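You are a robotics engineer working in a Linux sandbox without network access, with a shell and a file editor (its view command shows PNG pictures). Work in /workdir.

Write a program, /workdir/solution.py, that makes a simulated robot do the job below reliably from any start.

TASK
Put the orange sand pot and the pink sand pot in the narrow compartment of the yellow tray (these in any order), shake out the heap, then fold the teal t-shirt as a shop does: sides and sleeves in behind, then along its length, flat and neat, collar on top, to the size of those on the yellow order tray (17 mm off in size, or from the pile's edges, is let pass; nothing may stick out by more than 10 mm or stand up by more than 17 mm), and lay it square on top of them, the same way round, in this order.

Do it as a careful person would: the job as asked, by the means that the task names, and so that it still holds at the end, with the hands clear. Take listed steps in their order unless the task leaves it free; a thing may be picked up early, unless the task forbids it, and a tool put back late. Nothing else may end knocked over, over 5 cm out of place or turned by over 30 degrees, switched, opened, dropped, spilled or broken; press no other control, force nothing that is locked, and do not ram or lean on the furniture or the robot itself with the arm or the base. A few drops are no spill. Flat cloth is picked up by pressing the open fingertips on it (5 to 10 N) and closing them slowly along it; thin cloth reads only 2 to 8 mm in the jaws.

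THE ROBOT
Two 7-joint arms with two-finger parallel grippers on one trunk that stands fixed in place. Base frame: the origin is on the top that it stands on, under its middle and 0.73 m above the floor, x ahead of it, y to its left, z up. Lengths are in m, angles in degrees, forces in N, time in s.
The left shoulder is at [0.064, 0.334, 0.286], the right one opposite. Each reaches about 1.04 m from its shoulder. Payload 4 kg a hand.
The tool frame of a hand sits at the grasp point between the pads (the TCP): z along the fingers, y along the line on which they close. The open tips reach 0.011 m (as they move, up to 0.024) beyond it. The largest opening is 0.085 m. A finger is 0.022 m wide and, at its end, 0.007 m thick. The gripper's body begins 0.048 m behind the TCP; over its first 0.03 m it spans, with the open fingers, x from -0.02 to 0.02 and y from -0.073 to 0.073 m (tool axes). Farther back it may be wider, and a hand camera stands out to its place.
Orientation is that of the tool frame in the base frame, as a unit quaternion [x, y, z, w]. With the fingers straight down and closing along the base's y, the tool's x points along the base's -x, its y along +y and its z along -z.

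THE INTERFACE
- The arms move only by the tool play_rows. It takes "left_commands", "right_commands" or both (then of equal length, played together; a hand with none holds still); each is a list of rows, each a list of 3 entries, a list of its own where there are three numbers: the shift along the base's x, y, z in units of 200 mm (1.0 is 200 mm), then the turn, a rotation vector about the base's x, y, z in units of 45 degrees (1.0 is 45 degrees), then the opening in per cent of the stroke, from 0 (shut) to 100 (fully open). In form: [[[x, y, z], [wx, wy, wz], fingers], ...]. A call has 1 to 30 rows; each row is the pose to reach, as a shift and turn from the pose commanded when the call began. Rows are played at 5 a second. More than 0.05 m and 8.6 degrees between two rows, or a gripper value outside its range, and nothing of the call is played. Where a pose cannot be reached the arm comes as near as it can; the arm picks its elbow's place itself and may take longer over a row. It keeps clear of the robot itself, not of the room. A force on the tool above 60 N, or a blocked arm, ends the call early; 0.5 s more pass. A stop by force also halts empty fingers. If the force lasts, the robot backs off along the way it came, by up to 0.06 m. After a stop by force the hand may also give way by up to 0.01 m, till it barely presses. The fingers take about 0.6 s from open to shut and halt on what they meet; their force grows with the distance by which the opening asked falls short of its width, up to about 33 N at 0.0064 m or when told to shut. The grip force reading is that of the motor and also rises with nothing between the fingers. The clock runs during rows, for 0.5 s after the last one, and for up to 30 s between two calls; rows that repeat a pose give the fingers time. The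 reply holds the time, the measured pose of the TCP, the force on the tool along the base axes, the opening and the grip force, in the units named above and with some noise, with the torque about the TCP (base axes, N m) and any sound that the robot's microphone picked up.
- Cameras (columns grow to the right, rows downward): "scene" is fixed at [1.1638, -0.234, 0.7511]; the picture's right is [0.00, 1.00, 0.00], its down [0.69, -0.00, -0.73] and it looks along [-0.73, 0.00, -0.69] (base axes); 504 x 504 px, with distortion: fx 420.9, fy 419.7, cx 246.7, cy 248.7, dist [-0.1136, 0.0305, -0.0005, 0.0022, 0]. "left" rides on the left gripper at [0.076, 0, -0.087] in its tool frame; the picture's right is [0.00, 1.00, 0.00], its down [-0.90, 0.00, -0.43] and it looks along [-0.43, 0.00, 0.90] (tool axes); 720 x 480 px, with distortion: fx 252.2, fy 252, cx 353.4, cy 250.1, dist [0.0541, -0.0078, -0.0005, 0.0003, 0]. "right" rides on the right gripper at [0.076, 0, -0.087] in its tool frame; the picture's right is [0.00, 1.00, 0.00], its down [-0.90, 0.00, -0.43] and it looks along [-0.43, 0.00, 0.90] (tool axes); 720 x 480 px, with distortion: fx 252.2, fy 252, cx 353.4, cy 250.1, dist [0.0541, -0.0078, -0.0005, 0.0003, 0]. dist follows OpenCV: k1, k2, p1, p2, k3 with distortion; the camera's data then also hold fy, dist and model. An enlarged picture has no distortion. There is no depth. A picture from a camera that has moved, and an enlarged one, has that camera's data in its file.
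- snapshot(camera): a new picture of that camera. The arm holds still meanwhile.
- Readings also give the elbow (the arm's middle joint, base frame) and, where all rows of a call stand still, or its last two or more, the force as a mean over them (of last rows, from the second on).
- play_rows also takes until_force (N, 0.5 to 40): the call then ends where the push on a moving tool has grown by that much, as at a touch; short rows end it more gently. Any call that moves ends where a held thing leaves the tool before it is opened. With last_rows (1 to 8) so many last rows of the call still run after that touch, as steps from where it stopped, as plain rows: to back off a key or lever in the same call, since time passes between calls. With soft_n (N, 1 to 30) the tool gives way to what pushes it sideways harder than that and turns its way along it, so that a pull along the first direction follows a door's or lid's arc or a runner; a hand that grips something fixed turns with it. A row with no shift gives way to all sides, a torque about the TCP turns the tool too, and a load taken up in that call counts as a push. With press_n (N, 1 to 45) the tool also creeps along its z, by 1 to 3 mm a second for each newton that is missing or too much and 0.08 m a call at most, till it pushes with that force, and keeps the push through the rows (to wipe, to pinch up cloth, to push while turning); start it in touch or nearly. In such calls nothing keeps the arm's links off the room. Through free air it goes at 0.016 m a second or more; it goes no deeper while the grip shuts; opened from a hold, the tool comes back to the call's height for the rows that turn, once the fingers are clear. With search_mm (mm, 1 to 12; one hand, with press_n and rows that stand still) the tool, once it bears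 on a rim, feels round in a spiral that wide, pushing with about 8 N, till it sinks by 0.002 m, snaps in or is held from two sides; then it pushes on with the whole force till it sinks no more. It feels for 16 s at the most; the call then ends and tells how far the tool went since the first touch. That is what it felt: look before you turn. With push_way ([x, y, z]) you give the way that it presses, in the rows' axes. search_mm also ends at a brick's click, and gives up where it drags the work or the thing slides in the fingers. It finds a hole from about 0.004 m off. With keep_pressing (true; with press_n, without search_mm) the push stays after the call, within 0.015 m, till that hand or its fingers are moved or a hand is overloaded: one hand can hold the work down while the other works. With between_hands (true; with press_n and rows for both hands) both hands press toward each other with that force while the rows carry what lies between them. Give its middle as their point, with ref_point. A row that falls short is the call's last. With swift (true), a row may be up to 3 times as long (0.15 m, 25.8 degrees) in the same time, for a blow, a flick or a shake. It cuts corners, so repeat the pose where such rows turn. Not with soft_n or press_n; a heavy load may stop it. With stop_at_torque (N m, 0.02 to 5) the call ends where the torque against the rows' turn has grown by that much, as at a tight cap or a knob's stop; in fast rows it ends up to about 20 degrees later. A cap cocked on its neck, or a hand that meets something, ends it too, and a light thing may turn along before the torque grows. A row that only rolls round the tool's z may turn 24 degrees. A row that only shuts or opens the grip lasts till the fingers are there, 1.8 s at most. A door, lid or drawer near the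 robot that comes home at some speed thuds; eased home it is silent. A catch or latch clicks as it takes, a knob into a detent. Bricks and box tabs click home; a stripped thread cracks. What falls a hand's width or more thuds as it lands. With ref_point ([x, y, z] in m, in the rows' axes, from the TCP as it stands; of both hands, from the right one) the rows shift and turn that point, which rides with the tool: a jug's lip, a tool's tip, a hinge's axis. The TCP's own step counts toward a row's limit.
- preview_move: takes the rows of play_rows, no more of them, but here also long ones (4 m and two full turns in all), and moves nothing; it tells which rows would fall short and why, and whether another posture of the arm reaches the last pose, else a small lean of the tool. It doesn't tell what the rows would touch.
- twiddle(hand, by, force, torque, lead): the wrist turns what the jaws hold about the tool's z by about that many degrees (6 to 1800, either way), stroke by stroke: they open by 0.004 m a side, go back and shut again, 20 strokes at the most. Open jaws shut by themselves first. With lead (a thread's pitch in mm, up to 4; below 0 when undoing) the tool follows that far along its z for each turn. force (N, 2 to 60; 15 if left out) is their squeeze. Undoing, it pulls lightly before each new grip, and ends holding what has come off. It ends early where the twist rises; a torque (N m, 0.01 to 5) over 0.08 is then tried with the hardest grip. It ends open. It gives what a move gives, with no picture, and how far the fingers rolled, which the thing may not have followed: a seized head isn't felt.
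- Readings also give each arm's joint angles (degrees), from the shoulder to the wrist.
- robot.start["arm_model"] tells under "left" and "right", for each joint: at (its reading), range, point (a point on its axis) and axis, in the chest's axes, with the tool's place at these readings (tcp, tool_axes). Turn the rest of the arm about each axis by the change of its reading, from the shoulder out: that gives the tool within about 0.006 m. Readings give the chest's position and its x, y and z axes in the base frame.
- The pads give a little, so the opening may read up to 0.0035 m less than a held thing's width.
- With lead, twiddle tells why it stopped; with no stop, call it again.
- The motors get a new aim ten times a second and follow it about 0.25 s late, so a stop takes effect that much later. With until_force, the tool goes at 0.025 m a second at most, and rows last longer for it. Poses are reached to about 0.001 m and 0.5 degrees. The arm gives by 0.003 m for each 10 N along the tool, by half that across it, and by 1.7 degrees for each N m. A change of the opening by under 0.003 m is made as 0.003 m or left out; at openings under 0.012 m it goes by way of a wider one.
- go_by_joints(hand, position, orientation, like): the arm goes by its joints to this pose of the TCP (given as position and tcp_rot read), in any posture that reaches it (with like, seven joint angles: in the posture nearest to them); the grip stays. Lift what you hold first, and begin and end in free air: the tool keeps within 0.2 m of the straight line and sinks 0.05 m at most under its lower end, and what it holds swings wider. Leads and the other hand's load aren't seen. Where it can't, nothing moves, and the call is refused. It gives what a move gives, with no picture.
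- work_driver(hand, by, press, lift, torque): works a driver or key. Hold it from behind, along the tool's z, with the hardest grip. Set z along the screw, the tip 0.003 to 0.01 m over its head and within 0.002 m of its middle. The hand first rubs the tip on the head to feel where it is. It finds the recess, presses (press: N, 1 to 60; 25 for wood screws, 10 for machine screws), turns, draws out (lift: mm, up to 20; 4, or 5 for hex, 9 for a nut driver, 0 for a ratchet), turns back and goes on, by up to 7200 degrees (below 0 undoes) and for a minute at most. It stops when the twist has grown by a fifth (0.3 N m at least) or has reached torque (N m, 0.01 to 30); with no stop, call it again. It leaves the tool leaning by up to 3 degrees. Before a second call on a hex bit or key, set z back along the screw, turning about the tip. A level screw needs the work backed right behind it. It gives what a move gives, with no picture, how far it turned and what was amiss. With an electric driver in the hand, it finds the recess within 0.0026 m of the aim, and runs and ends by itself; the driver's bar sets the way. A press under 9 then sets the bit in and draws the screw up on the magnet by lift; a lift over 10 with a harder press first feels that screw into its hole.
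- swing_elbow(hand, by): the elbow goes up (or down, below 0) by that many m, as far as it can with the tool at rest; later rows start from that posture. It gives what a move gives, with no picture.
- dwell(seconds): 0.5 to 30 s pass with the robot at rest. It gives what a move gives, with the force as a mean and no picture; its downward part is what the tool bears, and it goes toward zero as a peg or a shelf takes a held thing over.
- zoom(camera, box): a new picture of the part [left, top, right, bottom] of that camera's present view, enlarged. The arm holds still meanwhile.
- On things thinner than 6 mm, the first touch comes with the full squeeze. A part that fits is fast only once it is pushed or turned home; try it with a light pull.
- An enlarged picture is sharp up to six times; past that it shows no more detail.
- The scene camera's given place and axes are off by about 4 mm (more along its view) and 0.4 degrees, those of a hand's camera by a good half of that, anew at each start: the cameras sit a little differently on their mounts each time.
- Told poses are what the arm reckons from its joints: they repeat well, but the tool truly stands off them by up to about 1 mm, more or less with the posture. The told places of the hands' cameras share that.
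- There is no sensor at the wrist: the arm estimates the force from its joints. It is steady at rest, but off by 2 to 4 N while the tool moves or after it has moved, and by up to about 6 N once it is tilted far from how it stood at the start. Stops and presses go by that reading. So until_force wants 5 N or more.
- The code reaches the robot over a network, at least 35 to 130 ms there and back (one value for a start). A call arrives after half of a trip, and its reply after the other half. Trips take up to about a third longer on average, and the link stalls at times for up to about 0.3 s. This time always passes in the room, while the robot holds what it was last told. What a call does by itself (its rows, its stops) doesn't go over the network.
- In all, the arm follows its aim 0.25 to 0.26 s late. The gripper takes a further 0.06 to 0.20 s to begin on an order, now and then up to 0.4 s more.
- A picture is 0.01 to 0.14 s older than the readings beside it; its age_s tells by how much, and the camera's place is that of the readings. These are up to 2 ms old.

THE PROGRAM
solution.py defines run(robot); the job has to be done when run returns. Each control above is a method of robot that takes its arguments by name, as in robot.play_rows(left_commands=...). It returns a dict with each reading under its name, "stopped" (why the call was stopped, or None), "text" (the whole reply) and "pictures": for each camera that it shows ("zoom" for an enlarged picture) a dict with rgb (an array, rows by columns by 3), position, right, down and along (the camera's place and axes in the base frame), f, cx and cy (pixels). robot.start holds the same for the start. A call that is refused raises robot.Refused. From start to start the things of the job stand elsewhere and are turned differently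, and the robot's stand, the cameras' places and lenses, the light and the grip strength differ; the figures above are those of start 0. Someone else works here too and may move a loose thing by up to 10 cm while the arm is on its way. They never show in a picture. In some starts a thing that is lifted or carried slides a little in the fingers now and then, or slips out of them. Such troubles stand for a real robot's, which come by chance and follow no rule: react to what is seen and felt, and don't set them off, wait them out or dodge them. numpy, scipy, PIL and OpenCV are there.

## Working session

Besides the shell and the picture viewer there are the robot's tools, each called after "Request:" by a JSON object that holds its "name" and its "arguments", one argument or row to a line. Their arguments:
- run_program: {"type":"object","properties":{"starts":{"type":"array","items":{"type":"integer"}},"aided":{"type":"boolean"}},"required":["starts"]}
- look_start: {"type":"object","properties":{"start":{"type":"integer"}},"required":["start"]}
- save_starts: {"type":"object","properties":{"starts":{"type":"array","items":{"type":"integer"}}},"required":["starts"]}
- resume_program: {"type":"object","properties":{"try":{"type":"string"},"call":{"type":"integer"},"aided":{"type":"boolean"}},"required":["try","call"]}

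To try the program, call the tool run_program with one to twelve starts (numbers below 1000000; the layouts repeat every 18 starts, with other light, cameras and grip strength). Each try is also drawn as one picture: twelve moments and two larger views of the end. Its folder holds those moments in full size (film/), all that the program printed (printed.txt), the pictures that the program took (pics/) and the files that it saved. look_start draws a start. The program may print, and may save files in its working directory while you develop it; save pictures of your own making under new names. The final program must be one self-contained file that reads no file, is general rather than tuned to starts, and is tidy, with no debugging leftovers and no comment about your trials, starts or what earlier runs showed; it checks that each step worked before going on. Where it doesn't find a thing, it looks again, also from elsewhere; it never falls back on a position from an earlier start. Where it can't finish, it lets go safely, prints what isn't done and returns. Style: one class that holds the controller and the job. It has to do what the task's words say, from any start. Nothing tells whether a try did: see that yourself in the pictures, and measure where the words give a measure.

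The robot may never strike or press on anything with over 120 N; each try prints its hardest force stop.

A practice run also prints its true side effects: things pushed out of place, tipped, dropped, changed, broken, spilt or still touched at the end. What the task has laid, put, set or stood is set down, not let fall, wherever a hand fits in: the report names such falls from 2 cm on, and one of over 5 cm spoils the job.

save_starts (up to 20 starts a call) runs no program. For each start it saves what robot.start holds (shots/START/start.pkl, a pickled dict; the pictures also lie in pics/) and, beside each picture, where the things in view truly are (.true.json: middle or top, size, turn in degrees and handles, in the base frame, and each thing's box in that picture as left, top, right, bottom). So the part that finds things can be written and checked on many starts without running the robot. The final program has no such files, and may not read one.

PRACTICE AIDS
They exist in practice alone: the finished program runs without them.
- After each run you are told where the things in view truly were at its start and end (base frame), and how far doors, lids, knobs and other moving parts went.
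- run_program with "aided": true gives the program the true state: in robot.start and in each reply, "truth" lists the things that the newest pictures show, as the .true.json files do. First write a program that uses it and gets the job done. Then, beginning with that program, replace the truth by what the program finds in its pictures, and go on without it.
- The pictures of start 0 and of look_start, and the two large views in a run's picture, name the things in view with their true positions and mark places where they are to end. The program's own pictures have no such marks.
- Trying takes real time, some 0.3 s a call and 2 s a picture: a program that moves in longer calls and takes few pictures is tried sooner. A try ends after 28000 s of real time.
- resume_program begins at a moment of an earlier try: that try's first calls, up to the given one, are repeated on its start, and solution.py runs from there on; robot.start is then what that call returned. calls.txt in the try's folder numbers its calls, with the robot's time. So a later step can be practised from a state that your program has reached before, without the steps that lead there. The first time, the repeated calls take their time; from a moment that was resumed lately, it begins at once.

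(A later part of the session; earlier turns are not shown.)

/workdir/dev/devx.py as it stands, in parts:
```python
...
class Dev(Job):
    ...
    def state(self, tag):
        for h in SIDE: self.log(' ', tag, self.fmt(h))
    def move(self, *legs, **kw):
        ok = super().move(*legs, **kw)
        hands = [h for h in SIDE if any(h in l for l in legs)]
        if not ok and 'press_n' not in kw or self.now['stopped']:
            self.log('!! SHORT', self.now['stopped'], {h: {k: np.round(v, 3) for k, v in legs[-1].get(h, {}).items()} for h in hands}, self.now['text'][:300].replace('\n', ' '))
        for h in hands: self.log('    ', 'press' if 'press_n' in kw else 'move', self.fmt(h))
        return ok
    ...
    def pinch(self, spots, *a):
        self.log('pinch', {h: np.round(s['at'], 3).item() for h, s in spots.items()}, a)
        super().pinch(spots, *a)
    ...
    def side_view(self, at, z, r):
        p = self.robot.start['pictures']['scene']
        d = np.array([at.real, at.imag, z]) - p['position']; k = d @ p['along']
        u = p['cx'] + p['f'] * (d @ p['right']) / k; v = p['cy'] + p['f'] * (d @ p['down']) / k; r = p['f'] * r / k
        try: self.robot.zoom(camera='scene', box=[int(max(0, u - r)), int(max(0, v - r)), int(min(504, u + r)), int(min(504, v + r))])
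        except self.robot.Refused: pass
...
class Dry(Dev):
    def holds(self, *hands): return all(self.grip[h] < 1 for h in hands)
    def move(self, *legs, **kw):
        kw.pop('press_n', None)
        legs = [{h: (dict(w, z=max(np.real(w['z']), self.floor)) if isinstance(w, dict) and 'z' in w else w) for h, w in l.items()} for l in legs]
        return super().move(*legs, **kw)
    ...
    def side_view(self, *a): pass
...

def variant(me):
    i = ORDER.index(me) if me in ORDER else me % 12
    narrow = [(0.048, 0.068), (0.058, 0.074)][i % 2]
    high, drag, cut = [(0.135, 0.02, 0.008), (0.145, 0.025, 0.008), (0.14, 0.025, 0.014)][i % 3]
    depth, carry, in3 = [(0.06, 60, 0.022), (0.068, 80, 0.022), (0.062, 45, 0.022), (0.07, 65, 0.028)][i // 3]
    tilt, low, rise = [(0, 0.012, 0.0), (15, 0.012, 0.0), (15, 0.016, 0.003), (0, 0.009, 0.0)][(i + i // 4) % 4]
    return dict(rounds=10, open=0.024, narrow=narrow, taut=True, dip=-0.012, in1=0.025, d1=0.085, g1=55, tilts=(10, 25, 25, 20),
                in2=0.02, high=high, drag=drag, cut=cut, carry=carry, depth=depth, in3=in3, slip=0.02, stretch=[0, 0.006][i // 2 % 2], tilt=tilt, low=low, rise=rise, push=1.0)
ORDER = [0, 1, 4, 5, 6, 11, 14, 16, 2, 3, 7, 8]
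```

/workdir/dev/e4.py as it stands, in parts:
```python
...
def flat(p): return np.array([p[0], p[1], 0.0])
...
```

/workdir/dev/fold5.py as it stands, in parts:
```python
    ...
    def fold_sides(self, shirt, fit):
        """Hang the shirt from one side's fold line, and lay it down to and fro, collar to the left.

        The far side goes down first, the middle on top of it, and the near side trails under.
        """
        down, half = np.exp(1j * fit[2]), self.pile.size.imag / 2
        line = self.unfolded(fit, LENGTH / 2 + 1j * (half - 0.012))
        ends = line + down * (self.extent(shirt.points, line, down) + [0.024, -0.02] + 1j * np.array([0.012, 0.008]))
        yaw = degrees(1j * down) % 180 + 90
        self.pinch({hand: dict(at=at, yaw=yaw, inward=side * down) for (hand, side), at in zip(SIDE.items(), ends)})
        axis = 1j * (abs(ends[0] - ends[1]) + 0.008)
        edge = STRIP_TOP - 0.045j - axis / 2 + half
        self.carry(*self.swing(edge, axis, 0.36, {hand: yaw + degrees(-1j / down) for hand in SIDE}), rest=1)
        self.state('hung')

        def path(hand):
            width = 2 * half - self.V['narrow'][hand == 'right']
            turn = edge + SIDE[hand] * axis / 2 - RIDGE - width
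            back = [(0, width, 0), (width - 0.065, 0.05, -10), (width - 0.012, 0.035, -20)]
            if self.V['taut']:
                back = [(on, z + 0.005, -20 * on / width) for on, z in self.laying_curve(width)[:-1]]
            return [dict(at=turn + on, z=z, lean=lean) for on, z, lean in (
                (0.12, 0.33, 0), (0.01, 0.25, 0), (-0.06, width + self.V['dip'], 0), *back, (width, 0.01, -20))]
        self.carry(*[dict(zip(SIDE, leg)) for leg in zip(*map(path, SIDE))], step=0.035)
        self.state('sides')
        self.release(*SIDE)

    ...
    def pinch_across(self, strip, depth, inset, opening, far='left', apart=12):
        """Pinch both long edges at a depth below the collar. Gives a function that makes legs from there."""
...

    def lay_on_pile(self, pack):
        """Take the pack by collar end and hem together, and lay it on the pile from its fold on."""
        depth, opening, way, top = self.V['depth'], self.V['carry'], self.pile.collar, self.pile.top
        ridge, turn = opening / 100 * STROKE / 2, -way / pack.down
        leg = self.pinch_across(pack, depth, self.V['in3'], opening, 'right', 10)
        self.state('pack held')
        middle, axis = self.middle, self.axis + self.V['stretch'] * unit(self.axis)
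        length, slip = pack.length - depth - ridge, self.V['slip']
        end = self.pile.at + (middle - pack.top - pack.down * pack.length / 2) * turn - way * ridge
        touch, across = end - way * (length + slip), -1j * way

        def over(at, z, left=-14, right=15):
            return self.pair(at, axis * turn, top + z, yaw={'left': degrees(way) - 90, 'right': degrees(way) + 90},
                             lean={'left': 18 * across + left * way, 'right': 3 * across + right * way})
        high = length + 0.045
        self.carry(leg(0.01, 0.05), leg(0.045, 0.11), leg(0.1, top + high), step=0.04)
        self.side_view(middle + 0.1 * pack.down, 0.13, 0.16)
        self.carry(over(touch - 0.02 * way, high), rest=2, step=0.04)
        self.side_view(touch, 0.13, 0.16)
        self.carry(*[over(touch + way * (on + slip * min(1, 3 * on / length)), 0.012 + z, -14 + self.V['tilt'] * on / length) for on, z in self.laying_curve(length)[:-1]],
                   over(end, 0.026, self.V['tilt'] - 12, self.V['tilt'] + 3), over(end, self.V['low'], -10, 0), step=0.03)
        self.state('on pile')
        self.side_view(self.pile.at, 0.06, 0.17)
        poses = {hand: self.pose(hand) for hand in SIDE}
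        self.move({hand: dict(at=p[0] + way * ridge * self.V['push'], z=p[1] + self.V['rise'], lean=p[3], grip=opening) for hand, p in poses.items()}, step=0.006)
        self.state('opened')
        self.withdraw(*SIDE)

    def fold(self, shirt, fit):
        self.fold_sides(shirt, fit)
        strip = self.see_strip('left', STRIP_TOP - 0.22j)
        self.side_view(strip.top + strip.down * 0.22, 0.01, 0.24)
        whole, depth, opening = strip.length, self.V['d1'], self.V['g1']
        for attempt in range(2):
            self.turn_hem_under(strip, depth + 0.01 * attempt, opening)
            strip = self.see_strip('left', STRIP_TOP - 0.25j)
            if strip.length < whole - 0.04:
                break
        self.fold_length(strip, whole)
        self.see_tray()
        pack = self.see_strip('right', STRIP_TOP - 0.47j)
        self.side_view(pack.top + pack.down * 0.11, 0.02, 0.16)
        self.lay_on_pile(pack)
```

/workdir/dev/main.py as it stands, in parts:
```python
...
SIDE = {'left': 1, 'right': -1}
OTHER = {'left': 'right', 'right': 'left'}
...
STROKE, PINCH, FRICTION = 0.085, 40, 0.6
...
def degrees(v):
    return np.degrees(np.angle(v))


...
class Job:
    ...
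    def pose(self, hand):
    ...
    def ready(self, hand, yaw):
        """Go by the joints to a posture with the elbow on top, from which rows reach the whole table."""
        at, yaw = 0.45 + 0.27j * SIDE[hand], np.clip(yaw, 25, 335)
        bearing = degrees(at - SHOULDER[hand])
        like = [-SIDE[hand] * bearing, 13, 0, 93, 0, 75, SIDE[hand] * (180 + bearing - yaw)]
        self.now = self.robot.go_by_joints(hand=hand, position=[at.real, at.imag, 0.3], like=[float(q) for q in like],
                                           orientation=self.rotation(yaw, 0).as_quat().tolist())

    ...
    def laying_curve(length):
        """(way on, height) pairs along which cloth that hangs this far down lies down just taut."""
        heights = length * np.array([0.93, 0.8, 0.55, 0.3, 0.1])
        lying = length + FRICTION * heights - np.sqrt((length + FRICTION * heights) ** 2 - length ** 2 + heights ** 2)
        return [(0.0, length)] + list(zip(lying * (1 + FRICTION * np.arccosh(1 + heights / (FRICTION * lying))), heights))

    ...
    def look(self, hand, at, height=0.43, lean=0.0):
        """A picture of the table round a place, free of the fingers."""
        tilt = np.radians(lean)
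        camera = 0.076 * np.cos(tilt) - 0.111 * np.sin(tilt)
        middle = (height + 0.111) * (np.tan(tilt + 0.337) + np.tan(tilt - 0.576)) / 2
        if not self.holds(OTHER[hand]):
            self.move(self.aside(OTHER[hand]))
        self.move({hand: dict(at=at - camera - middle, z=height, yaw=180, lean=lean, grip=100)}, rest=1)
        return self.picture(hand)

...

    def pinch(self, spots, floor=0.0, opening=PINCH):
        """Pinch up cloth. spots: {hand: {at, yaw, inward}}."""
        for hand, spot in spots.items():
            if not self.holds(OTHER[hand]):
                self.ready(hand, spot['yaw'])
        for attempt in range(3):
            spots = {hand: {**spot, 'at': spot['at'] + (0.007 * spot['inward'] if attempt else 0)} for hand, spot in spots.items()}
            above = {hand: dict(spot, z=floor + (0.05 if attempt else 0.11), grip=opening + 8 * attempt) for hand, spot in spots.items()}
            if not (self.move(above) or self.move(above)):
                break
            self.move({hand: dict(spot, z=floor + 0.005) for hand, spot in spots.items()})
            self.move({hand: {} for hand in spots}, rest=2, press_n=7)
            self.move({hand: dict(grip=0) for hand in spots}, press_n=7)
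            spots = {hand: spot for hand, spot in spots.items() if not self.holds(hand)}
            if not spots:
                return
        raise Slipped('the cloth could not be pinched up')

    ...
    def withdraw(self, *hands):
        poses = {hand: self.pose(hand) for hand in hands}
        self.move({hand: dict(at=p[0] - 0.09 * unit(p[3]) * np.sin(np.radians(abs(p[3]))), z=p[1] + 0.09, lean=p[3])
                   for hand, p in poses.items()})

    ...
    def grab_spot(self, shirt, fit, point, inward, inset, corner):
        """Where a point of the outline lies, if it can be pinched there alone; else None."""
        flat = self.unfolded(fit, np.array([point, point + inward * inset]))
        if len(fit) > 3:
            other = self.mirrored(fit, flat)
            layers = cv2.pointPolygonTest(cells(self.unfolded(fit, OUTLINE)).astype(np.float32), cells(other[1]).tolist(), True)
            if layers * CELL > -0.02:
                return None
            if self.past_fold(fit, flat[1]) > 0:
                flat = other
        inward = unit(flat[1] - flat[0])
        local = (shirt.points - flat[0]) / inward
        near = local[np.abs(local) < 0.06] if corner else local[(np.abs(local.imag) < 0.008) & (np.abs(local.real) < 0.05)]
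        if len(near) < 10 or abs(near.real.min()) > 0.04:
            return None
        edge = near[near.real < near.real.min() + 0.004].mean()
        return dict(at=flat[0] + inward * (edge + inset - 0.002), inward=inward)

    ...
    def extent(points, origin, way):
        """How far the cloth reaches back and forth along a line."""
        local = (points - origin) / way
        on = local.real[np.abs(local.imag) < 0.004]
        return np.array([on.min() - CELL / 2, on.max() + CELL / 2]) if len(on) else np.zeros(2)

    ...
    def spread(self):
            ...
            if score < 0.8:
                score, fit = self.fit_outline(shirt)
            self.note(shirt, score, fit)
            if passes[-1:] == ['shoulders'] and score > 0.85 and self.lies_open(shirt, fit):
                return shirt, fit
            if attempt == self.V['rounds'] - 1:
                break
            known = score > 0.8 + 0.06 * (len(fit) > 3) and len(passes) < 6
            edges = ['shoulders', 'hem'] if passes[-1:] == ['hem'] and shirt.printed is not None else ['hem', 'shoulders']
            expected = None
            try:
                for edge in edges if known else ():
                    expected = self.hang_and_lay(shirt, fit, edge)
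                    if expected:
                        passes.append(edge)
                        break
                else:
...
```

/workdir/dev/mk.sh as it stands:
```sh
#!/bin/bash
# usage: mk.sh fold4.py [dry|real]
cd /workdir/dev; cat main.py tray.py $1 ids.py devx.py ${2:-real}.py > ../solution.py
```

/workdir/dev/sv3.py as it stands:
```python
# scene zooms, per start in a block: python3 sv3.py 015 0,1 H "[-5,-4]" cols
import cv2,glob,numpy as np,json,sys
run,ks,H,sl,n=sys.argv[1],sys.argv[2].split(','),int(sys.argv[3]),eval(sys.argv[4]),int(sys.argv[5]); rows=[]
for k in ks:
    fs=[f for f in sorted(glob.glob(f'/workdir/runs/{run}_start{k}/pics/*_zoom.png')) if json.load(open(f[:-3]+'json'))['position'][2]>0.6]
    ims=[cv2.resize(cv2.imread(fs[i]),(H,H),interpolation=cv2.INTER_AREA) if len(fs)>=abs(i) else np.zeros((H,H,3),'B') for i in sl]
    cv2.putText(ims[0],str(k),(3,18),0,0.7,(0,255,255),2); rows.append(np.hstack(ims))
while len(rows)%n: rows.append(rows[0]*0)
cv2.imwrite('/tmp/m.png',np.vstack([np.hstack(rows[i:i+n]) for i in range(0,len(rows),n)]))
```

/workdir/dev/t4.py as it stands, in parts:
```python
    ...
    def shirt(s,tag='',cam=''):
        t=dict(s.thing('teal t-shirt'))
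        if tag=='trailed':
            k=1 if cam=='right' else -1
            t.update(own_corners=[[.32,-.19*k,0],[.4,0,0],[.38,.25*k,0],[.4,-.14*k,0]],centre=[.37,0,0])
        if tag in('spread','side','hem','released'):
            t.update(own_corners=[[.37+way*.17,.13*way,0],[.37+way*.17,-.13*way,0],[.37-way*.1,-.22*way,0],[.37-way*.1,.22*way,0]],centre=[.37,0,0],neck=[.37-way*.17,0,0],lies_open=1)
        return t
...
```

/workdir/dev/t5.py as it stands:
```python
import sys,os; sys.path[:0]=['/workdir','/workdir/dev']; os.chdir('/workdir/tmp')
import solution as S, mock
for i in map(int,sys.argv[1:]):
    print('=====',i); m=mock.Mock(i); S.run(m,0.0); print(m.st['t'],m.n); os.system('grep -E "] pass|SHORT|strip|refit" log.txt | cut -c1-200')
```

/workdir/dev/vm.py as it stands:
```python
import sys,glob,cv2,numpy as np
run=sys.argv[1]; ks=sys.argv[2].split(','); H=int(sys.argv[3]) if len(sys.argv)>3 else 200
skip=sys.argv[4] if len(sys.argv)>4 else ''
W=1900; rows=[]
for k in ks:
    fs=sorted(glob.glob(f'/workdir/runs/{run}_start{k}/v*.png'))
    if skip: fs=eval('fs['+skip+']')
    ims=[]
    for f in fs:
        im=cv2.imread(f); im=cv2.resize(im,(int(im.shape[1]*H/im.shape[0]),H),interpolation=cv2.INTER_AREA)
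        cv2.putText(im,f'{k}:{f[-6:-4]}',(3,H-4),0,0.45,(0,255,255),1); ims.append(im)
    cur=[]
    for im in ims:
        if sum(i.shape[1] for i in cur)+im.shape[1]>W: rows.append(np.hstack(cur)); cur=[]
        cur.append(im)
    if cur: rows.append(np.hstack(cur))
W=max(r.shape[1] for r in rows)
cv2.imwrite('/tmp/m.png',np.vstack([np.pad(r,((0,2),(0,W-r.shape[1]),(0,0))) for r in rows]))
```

View /tmp/m.png

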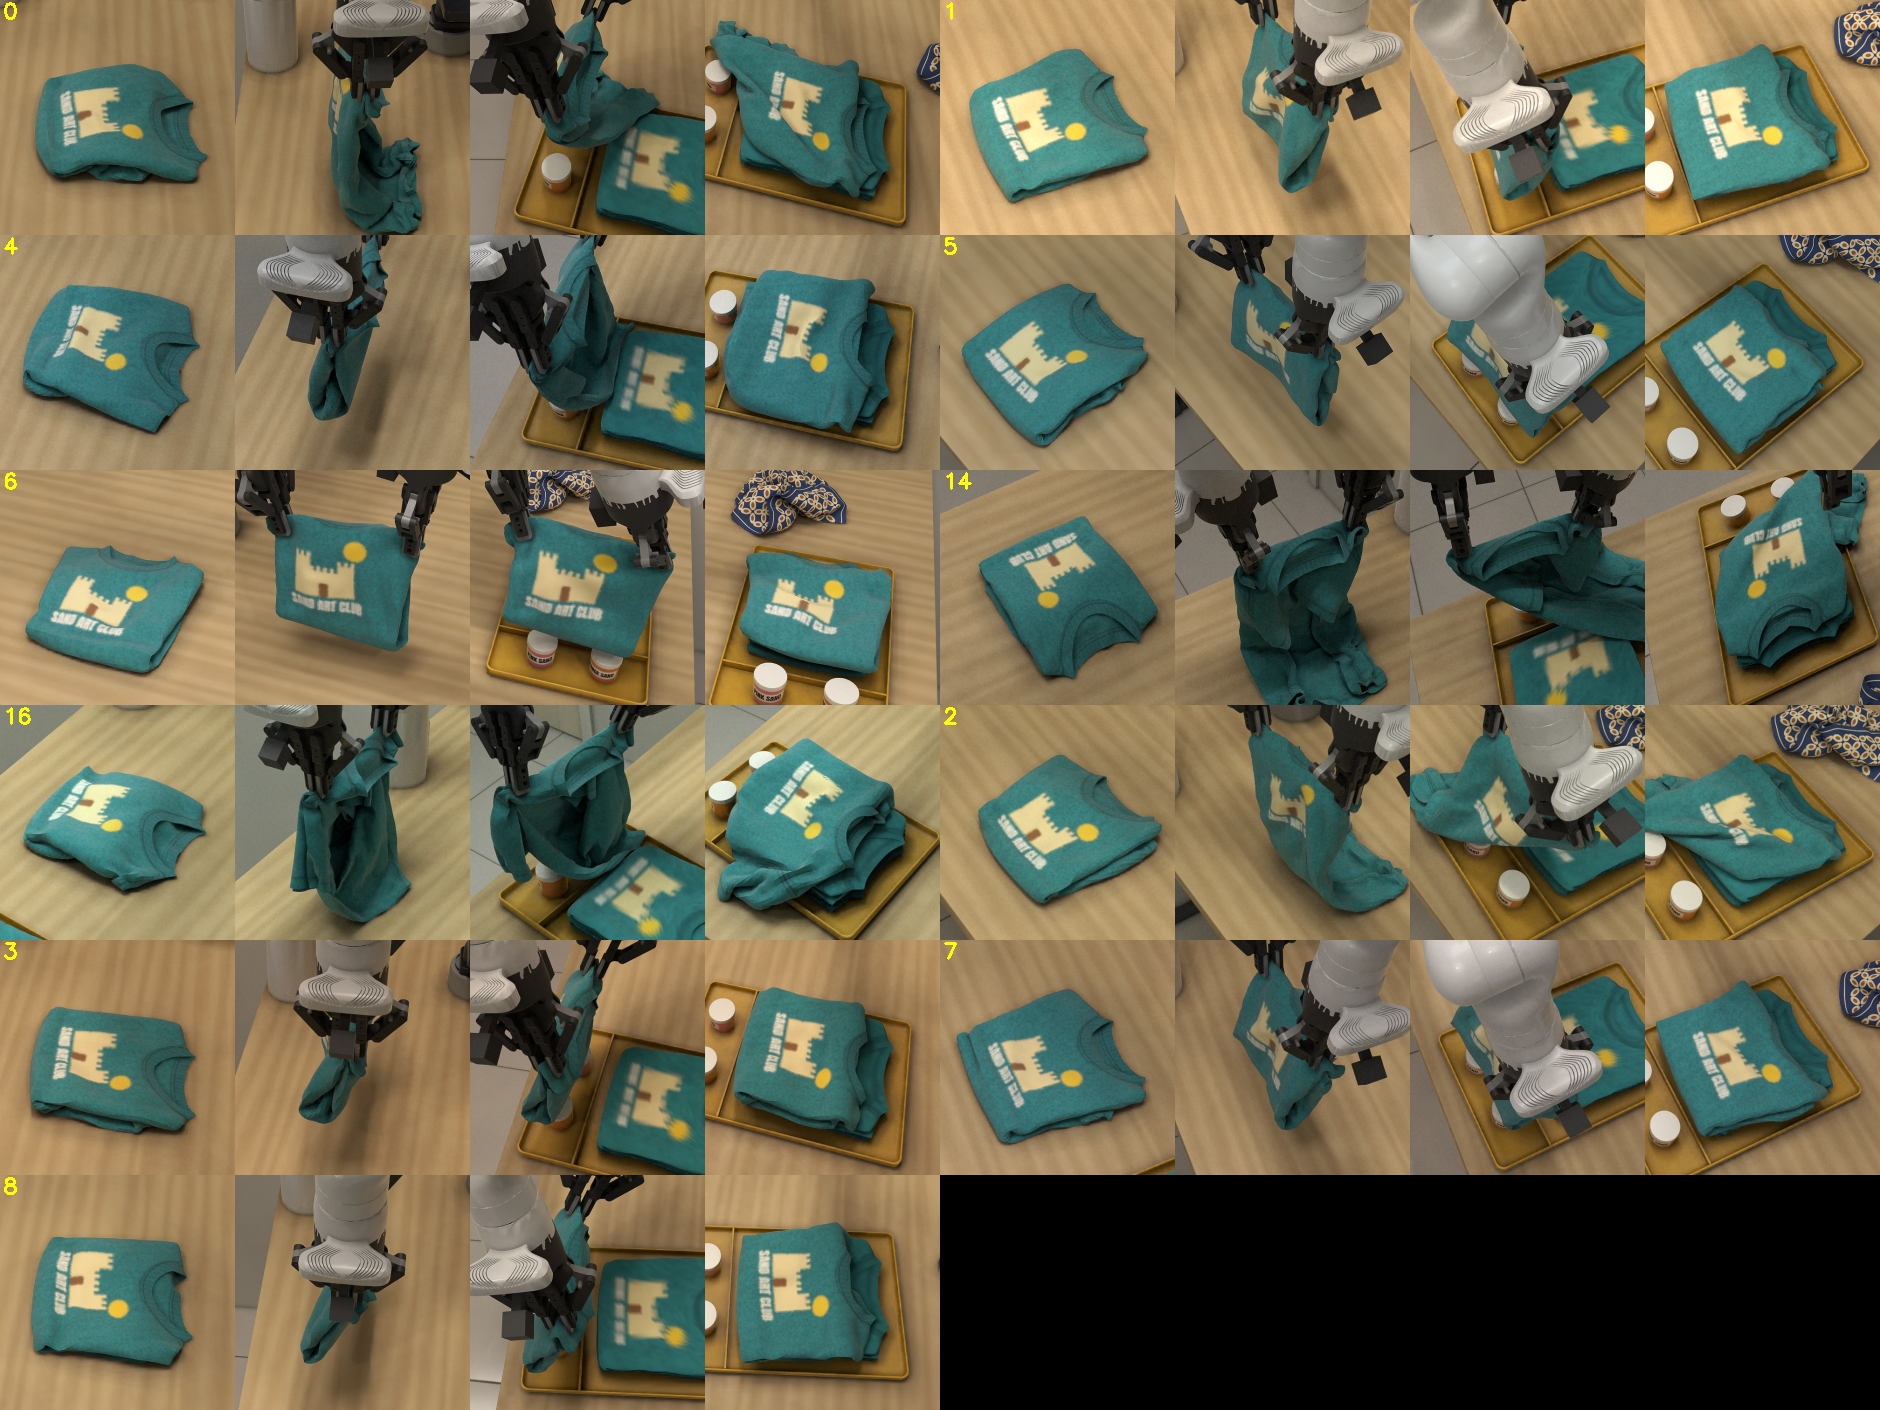

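```bash
cd /workdir/dev; grep -h "pass\|open?\|] fit\|slipped\|SHORT" ../runs/015_start11/log.txt | cut -c1-150; python3 hm.py 015 1,5,6,3,7,8 "[(-4,-3)]" 3; cp /tmp/m.png /tmp/m1.png; python3 sv3.py 015 5,3,8 300 "[-3,-2]" 3; cp /tmp/m.png /tmp/m2.png; python3 vm.py 015 11 140 3:; python3 - <<'E'
import cv2,numpy as np
a=[cv2.imread(f'/tmp/{n}.png') for n in ('m1','m2','m')]; W=max(i.shape[1] for i in a)
cv2.imwrite('/tmp/m.png',np.vstack([np.pad(i,((0,0),(0,W-i.shape[1]),(0,0))) for i in a]))
E
grep -h "on pile\|opened" ../runs/015_start{5,3}/log.txt | cut -c1-130
```

```text
[59.7 82s] fit 0.585 [0.149, -0.04, 2.952, 1.38, 0.004, 0.296, -0.072] face False
[109.7 506s] fit 0.926 [0.325, 0.007, 3.834, 3.092, -0.018, 0.234, -0.003] face False
[109.7 506s] pass hem
[109.7 506s] pass shoulders
[150.5 760s] fit 0.891 [0.338, -0.003, 0.05] face True
[150.5 760s] open? [0.03  0.026 0.016] [0.003 0.009]
[150.5 760s] pass hem
[187.5 970s] fit 0.83 [0.379, -0.042, -0.025] face True
[187.5 970s] pass shoulders
[187.5 970s] pass hem
[221.5 1168s] fit 0.904 [0.43, 0.039, 4.712, 1.407, -0.008, 0.469, 0.133] face True
[221.5 1168s] pass shoulders
[221.5 1168s] pass hem
[255.2 1439s] fit 0.903 [0.462, -0.044, 1.342, 0.011, -0.008, 0.592, -0.019] face True
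[255.2 1439s] pass shoulders
[255.2 1439s] pass hem
[288.8 1679s] fit 0.872 [0.376, 0.028, 1.522, 1.694, -0.02, 0.395, 0.136] face True
[288.8 1679s] pass hem
[288.8 1679s] pass shoulders
[322.2 1935s] fit 0.887 [0.452, -0.04, 1.8, -0.003, -0.015, 0.543, -0.001] face True
[372.0 2493s] fit 0.896 [0.349, 0.02, 0.035, -3.162, -0.013, 0.232, 0.008] face False
[372.0 2493s] pass hem
[407.8 2649s] fit 0.906 [0.379, -0.033, 0.025] face True
[313.3 2351s]   on pile l (0.669,-0.101,0.0597) yaw -5 lean (18,-12) gap 0.008 F [4.2, -0.1, 0.9] q [28, 58, -18, 62, 23, 42, 136]
[313.3 2351s]   on pile r (0.824,-0.112,0.0600) yaw 175 lean (15,4) gap 0.0088 F [-6.7, 2.6, 6.2] q [17, 70, 6, 28, -6, 67, -19] e
[315.3 2386s]   opened l (0.668,-0.068,0.0555) yaw -5 lean (17,-12) gap 0.0683 F [0.5, -1.5, -1.2] q [24, 56, -19, 67, 23, 40, 137
[315.3 2386s]   opened r (0.827,-0.080,0.0560) yaw 175 lean (17,4) gap 0.068 F [0.1, 0.5, 2.1] q [20, 71, 7, 28, -5, 64, -22] el [
[332.3 2186s]   on pile l (0.655,-0.109,0.0591) yaw -4 lean (17,-12) gap 0.0088 F [1.6, 1.1, 3.6] q [30, 57, -16, 63, 21, 42, 135]
[332.3 2186s]   on pile r (0.807,-0.118,0.0609) yaw 176 lean (12,3) gap 0.0115 F [-0.2, -1.5, 6.1] q [17, 70, 6, 29, -5, 69, -19] 
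[334.0 2223s]   opened l (0.655,-0.081,0.0564) yaw -4 lean (17,-12) gap 0.0553 F [-0.3, -0.6, -0.1] q [27, 55, -16, 68, 21, 39, 13
[334.0 2223s]   opened r (0.808,-0.092,0.0548) yaw 176 lean (13,3) gap 0.0556 F [1.1, -2.3, 1.1] q [20, 70, 6, 29, -5, 67, -21] el
```

View /tmp/m.png

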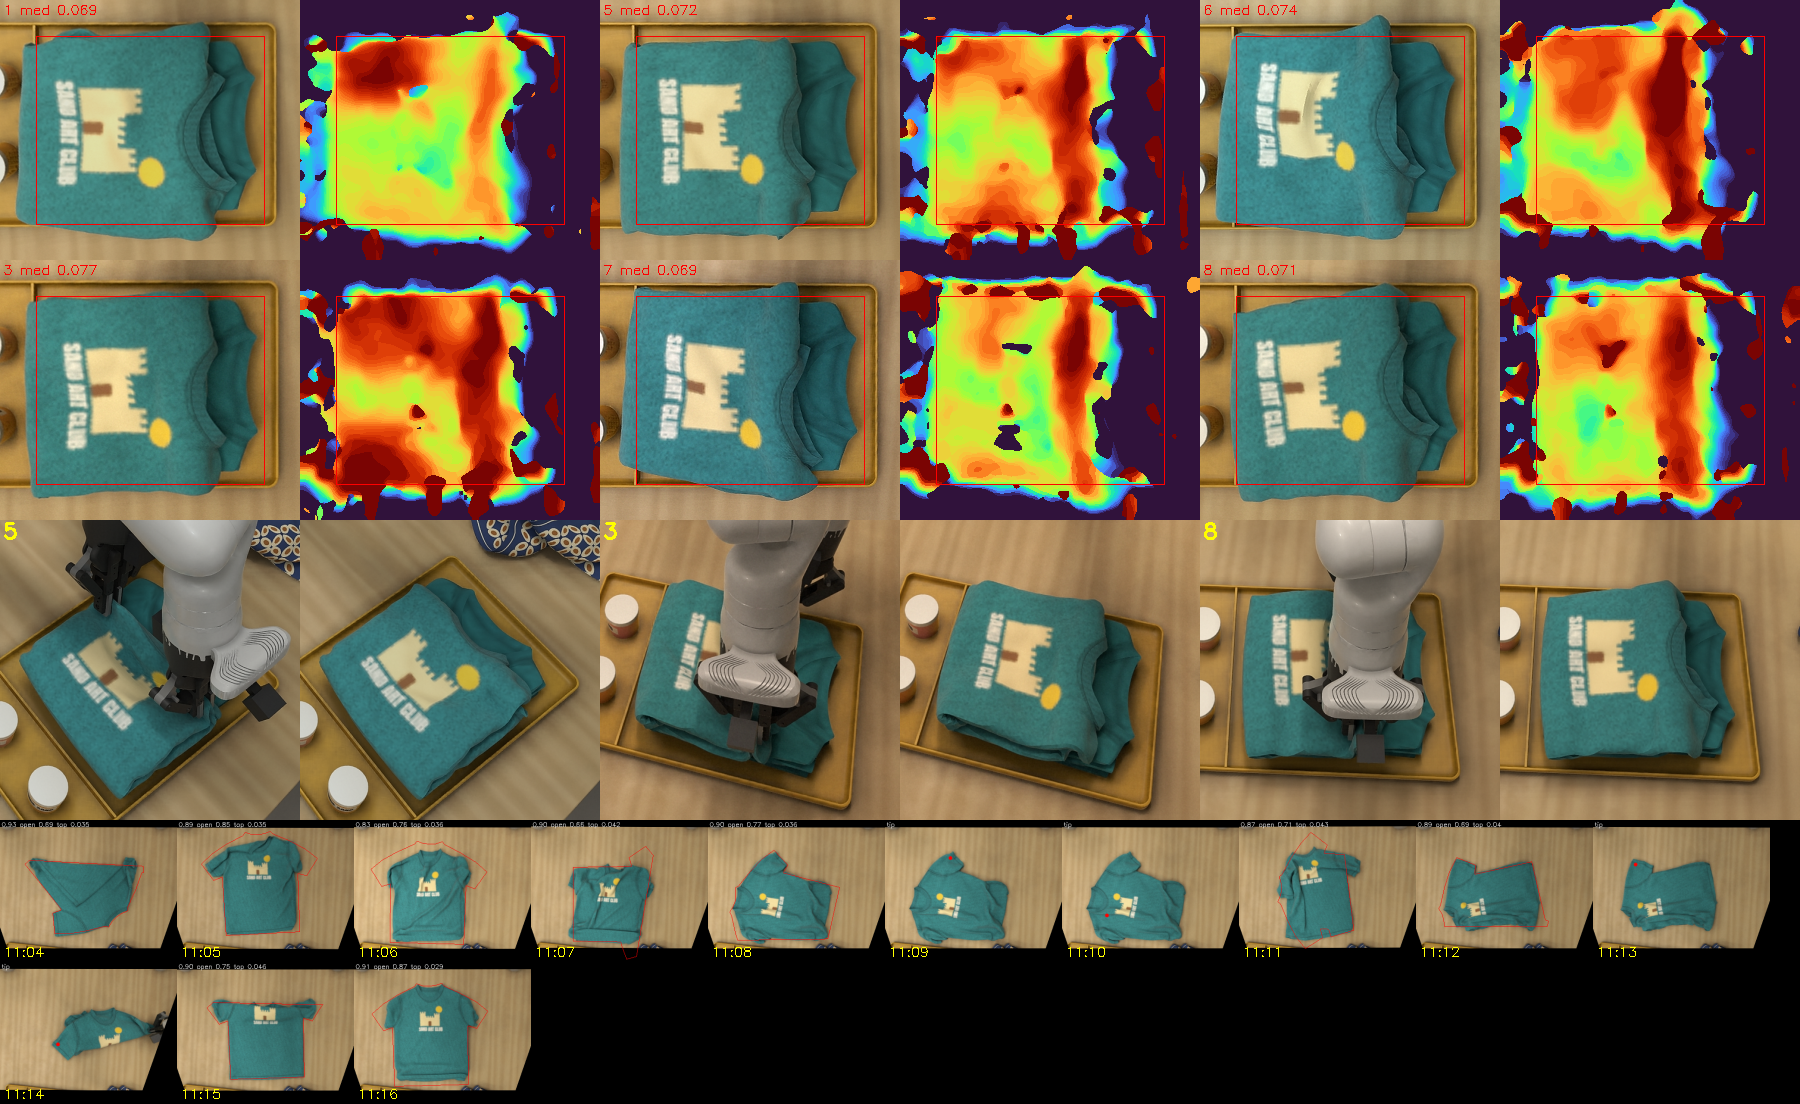

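```bash
cd /workdir/dev; cp main.py main_015.py; python3 - <<'E'
s=open('fold5.py').read()
a=s.index("    def lay_on_pile"); b=s.index("    def fold(self")
s=s[:a]+'''    def over_pile(self, at, span, z, left=-12, right=12, **more):
        """A leg with the hands side by side over the pile, leant clear of each other."""
        way = self.pile.collar
        return {hand: dict(at=at + 0.5j * side * span * way, z=self.pile.top + z, yaw=degrees(way) - 90 * side,
                           lean=way * (tilt - 1j * out), **more) for (hand, side), tilt, out in zip(SIDE.items(), (left, right), (19, 3))}

    def lay_on_pile(self, pack):
        """Take the pack by collar end and hem together, and lay it on the pile, a little past its place."""
        depth, opening, way = self.V['depth'], self.V['carry'], self.pile.collar
        ridge = opening / 100 * STROKE / 2
        leg = self.pinch_across(pack, depth, self.V['in3'], opening, 'right', 10)
        self.state('pack held')
        span, length = abs(self.axis) + self.V['stretch'], pack.length - depth - ridge
        aside = ((self.middle - pack.top) / pack.down).imag
        end = self.pile.at + way * complex(pack.length / 2 - self.V['past'], -aside)
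        touch, high = end - way * (length + 0.015), length + 0.045
        self.carry(leg(0.01, 0.05), leg(0.045, 0.11), leg(0.1, self.pile.top + high), step=0.04)
        self.side_view(self.middle + 0.1 * pack.down, 0.13, 0.16)
        self.carry(self.over_pile(touch - 0.02 * way, span, high), rest=2, step=0.04)
        self.carry(*[self.over_pile(touch + way * (on + 0.015 * min(1, 3 * on / length)), span, 0.012 + z) for on, z in self.laying_curve(length)[:-1]],
                   self.over_pile(end, span, 0.02, -8, 8), step=0.03)
        self.state('on pile')
        self.move({hand: dict(grip=opening) for hand in SIDE})
        self.withdraw(*SIDE)
        self.side_view(self.pile.at, 0.06, 0.17)
        return end + 1j * way * aside - way * length

    def draw_home(self, fold, pack):
        """Pull the pack by its fold to the pile's edge. That draws the collar end flat."""
        way, span, inset, opening = self.pile.collar, self.V['span'], self.V['inset'], self.V['g4']
        ridge, goal = opening / 100 * STROKE / 2, self.pile.at - way * pack.length / 2
        if self.V['press']:
            self.move(self.over_pile(fold + inset * way, span, 0.06, grip=opening), self.over_pile(fold + inset * way, span, 0.014))
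            self.move({hand: {} for hand in SIDE}, rest=2, press_n=self.V['press'])
            self.state('pressed')
            self.move({hand: dict(at=self.pose(hand)[0] + goal - fold, lean=self.pose(hand)[3]) for hand in SIDE}, step=0.008, press_n=self.V['press'])
            self.state('drawn')
        else:
            self.pinch(self.over_pile(fold + inset * way, span, 0, -8, 8, inward=way), self.pile.top + 0.004, opening, False)
            self.state('fold held')
            end = goal + (inset + ridge) * way
            self.carry(self.over_pile(fold + (inset - 0.01) * way, span + 0.004, self.V['lift']), self.over_pile(end + 0.005 * way, span + 0.004, self.V['lift']),
                       self.over_pile(end, span + 0.004, 0.012), step=0.015)
            self.state('drawn')
            self.move(self.over_pile(end - ridge * way, span + 0.004, 0.010, grip=opening), step=0.005)
        self.withdraw(*SIDE)

'''+s[b:]
s=s.replace("        self.lay_on_pile(pack)\n","        self.draw_home(self.lay_on_pile(pack), pack)\n")
s=s.replace("self.extent(shirt.points, line, down) + [0.024, -0.02] + 1j * np.array([0.012, 0.008])","self.extent(shirt.points, line, down) + [0.024, -0.02] + 1j * np.array(self.V['line'])")
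open('fold6.py','w').write(s)

s=open('main.py').read()
s=s.replace("def pinch(self, spots, floor=0.0, opening=PINCH):","def pinch(self, spots, floor=0.0, opening=PINCH, afresh=True):")
s=s.replace("            if not self.holds(OTHER[hand]):\n                self.ready(hand, spot['yaw'])","            if afresh and not self.holds(OTHER[hand]):\n                self.ready(hand, spot['yaw'])")
s=s.replace("""local[(np.abs(local.imag) < 0.008) & (np.abs(local.real) < 0.05)]
        if len(near) < 10 or abs(near.real.min()) > 0.04:""","""local[(np.abs(local.imag) < 0.008) & (np.abs(local.real) < 0.09)]
        if len(near) < 10 or abs(near.real.min()) > (0.04 if corner or len(fit) > 3 else 0.075):""")
s=s.replace("edges = ['shoulders', 'hem'] if passes[-1:] == ['hem'] and shirt.printed is not None else ['hem', 'shoulders']","edges = ['shoulders'] if passes[-1:] == ['hem'] and shirt.printed is not None else ['hem', 'shoulders']")
open('main.py','w').write(s)

s=open('devx.py').read()
a=s.index("def variant"); b=s.index("ORDER = ")
s=s[:a]+'''def variant(me):
    i = ORDER.index(me) if me in ORDER else me % 12
    narrow, line = [((0.066, 0.078), (0.004, 0.003)), ((0.058, 0.074), (0.008, 0.006))][i % 2]
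    high, drag, cut = [(0.135, 0.015, 0.008), (0.14, 0.02, 0.008), (0.135, 0.025, 0.012)][i % 3]
    depth, carry, in3, past = [(0.07, 65, 0.028, 0.025), (0.075, 70, 0.026, 0.02), (0.072, 80, 0.026, 0.035)][i // 4]
    press, inset, g4, lift = [(0, 0.022, 40, 0.025), (0, 0.010, 40, 0.03), (3, 0.035, 0, 0), (0, 0.018, 28, 0.02), (0, 0.012, 50, 0.04), (5, 0.04, 40, 0)][i % 6]
    return dict(rounds=8, open=0.024, narrow=narrow, line=line, taut=True, dip=-0.012, in1=0.025, d1=0.085, g1=55, tilts=(10, 25, 25, 20),
                in2=0.02, high=high, drag=drag, cut=cut, carry=carry, depth=depth, in3=in3, past=past, stretch=0.0, span=0.13, press=press, inset=inset, g4=g4, lift=lift)
'''+s[b:]
open('devx.py','w').write(s)
E
./mk.sh fold6.py dry; python3 t5.py 0 1 4 6 7 8 5 3 11 | grep -v "'wall'\|] strip\|] pass\|q7right" | cut -c1-250 | tail -40; ./mk.sh fold6.py
```

```text
===== 0
done
171.60000000000002 115
===== 1
done
170.40000000000003 115
===== 4
done
168.60000000000002 112
===== 6
done
172.20000000000002 115
===== 7
done
170.2 115
===== 8
done
168.20000000000005 112
===== 5
done
170.20000000000002 115
===== 3
done
169.80000000000004 115
===== 11
done
167.60000000000005 112
```

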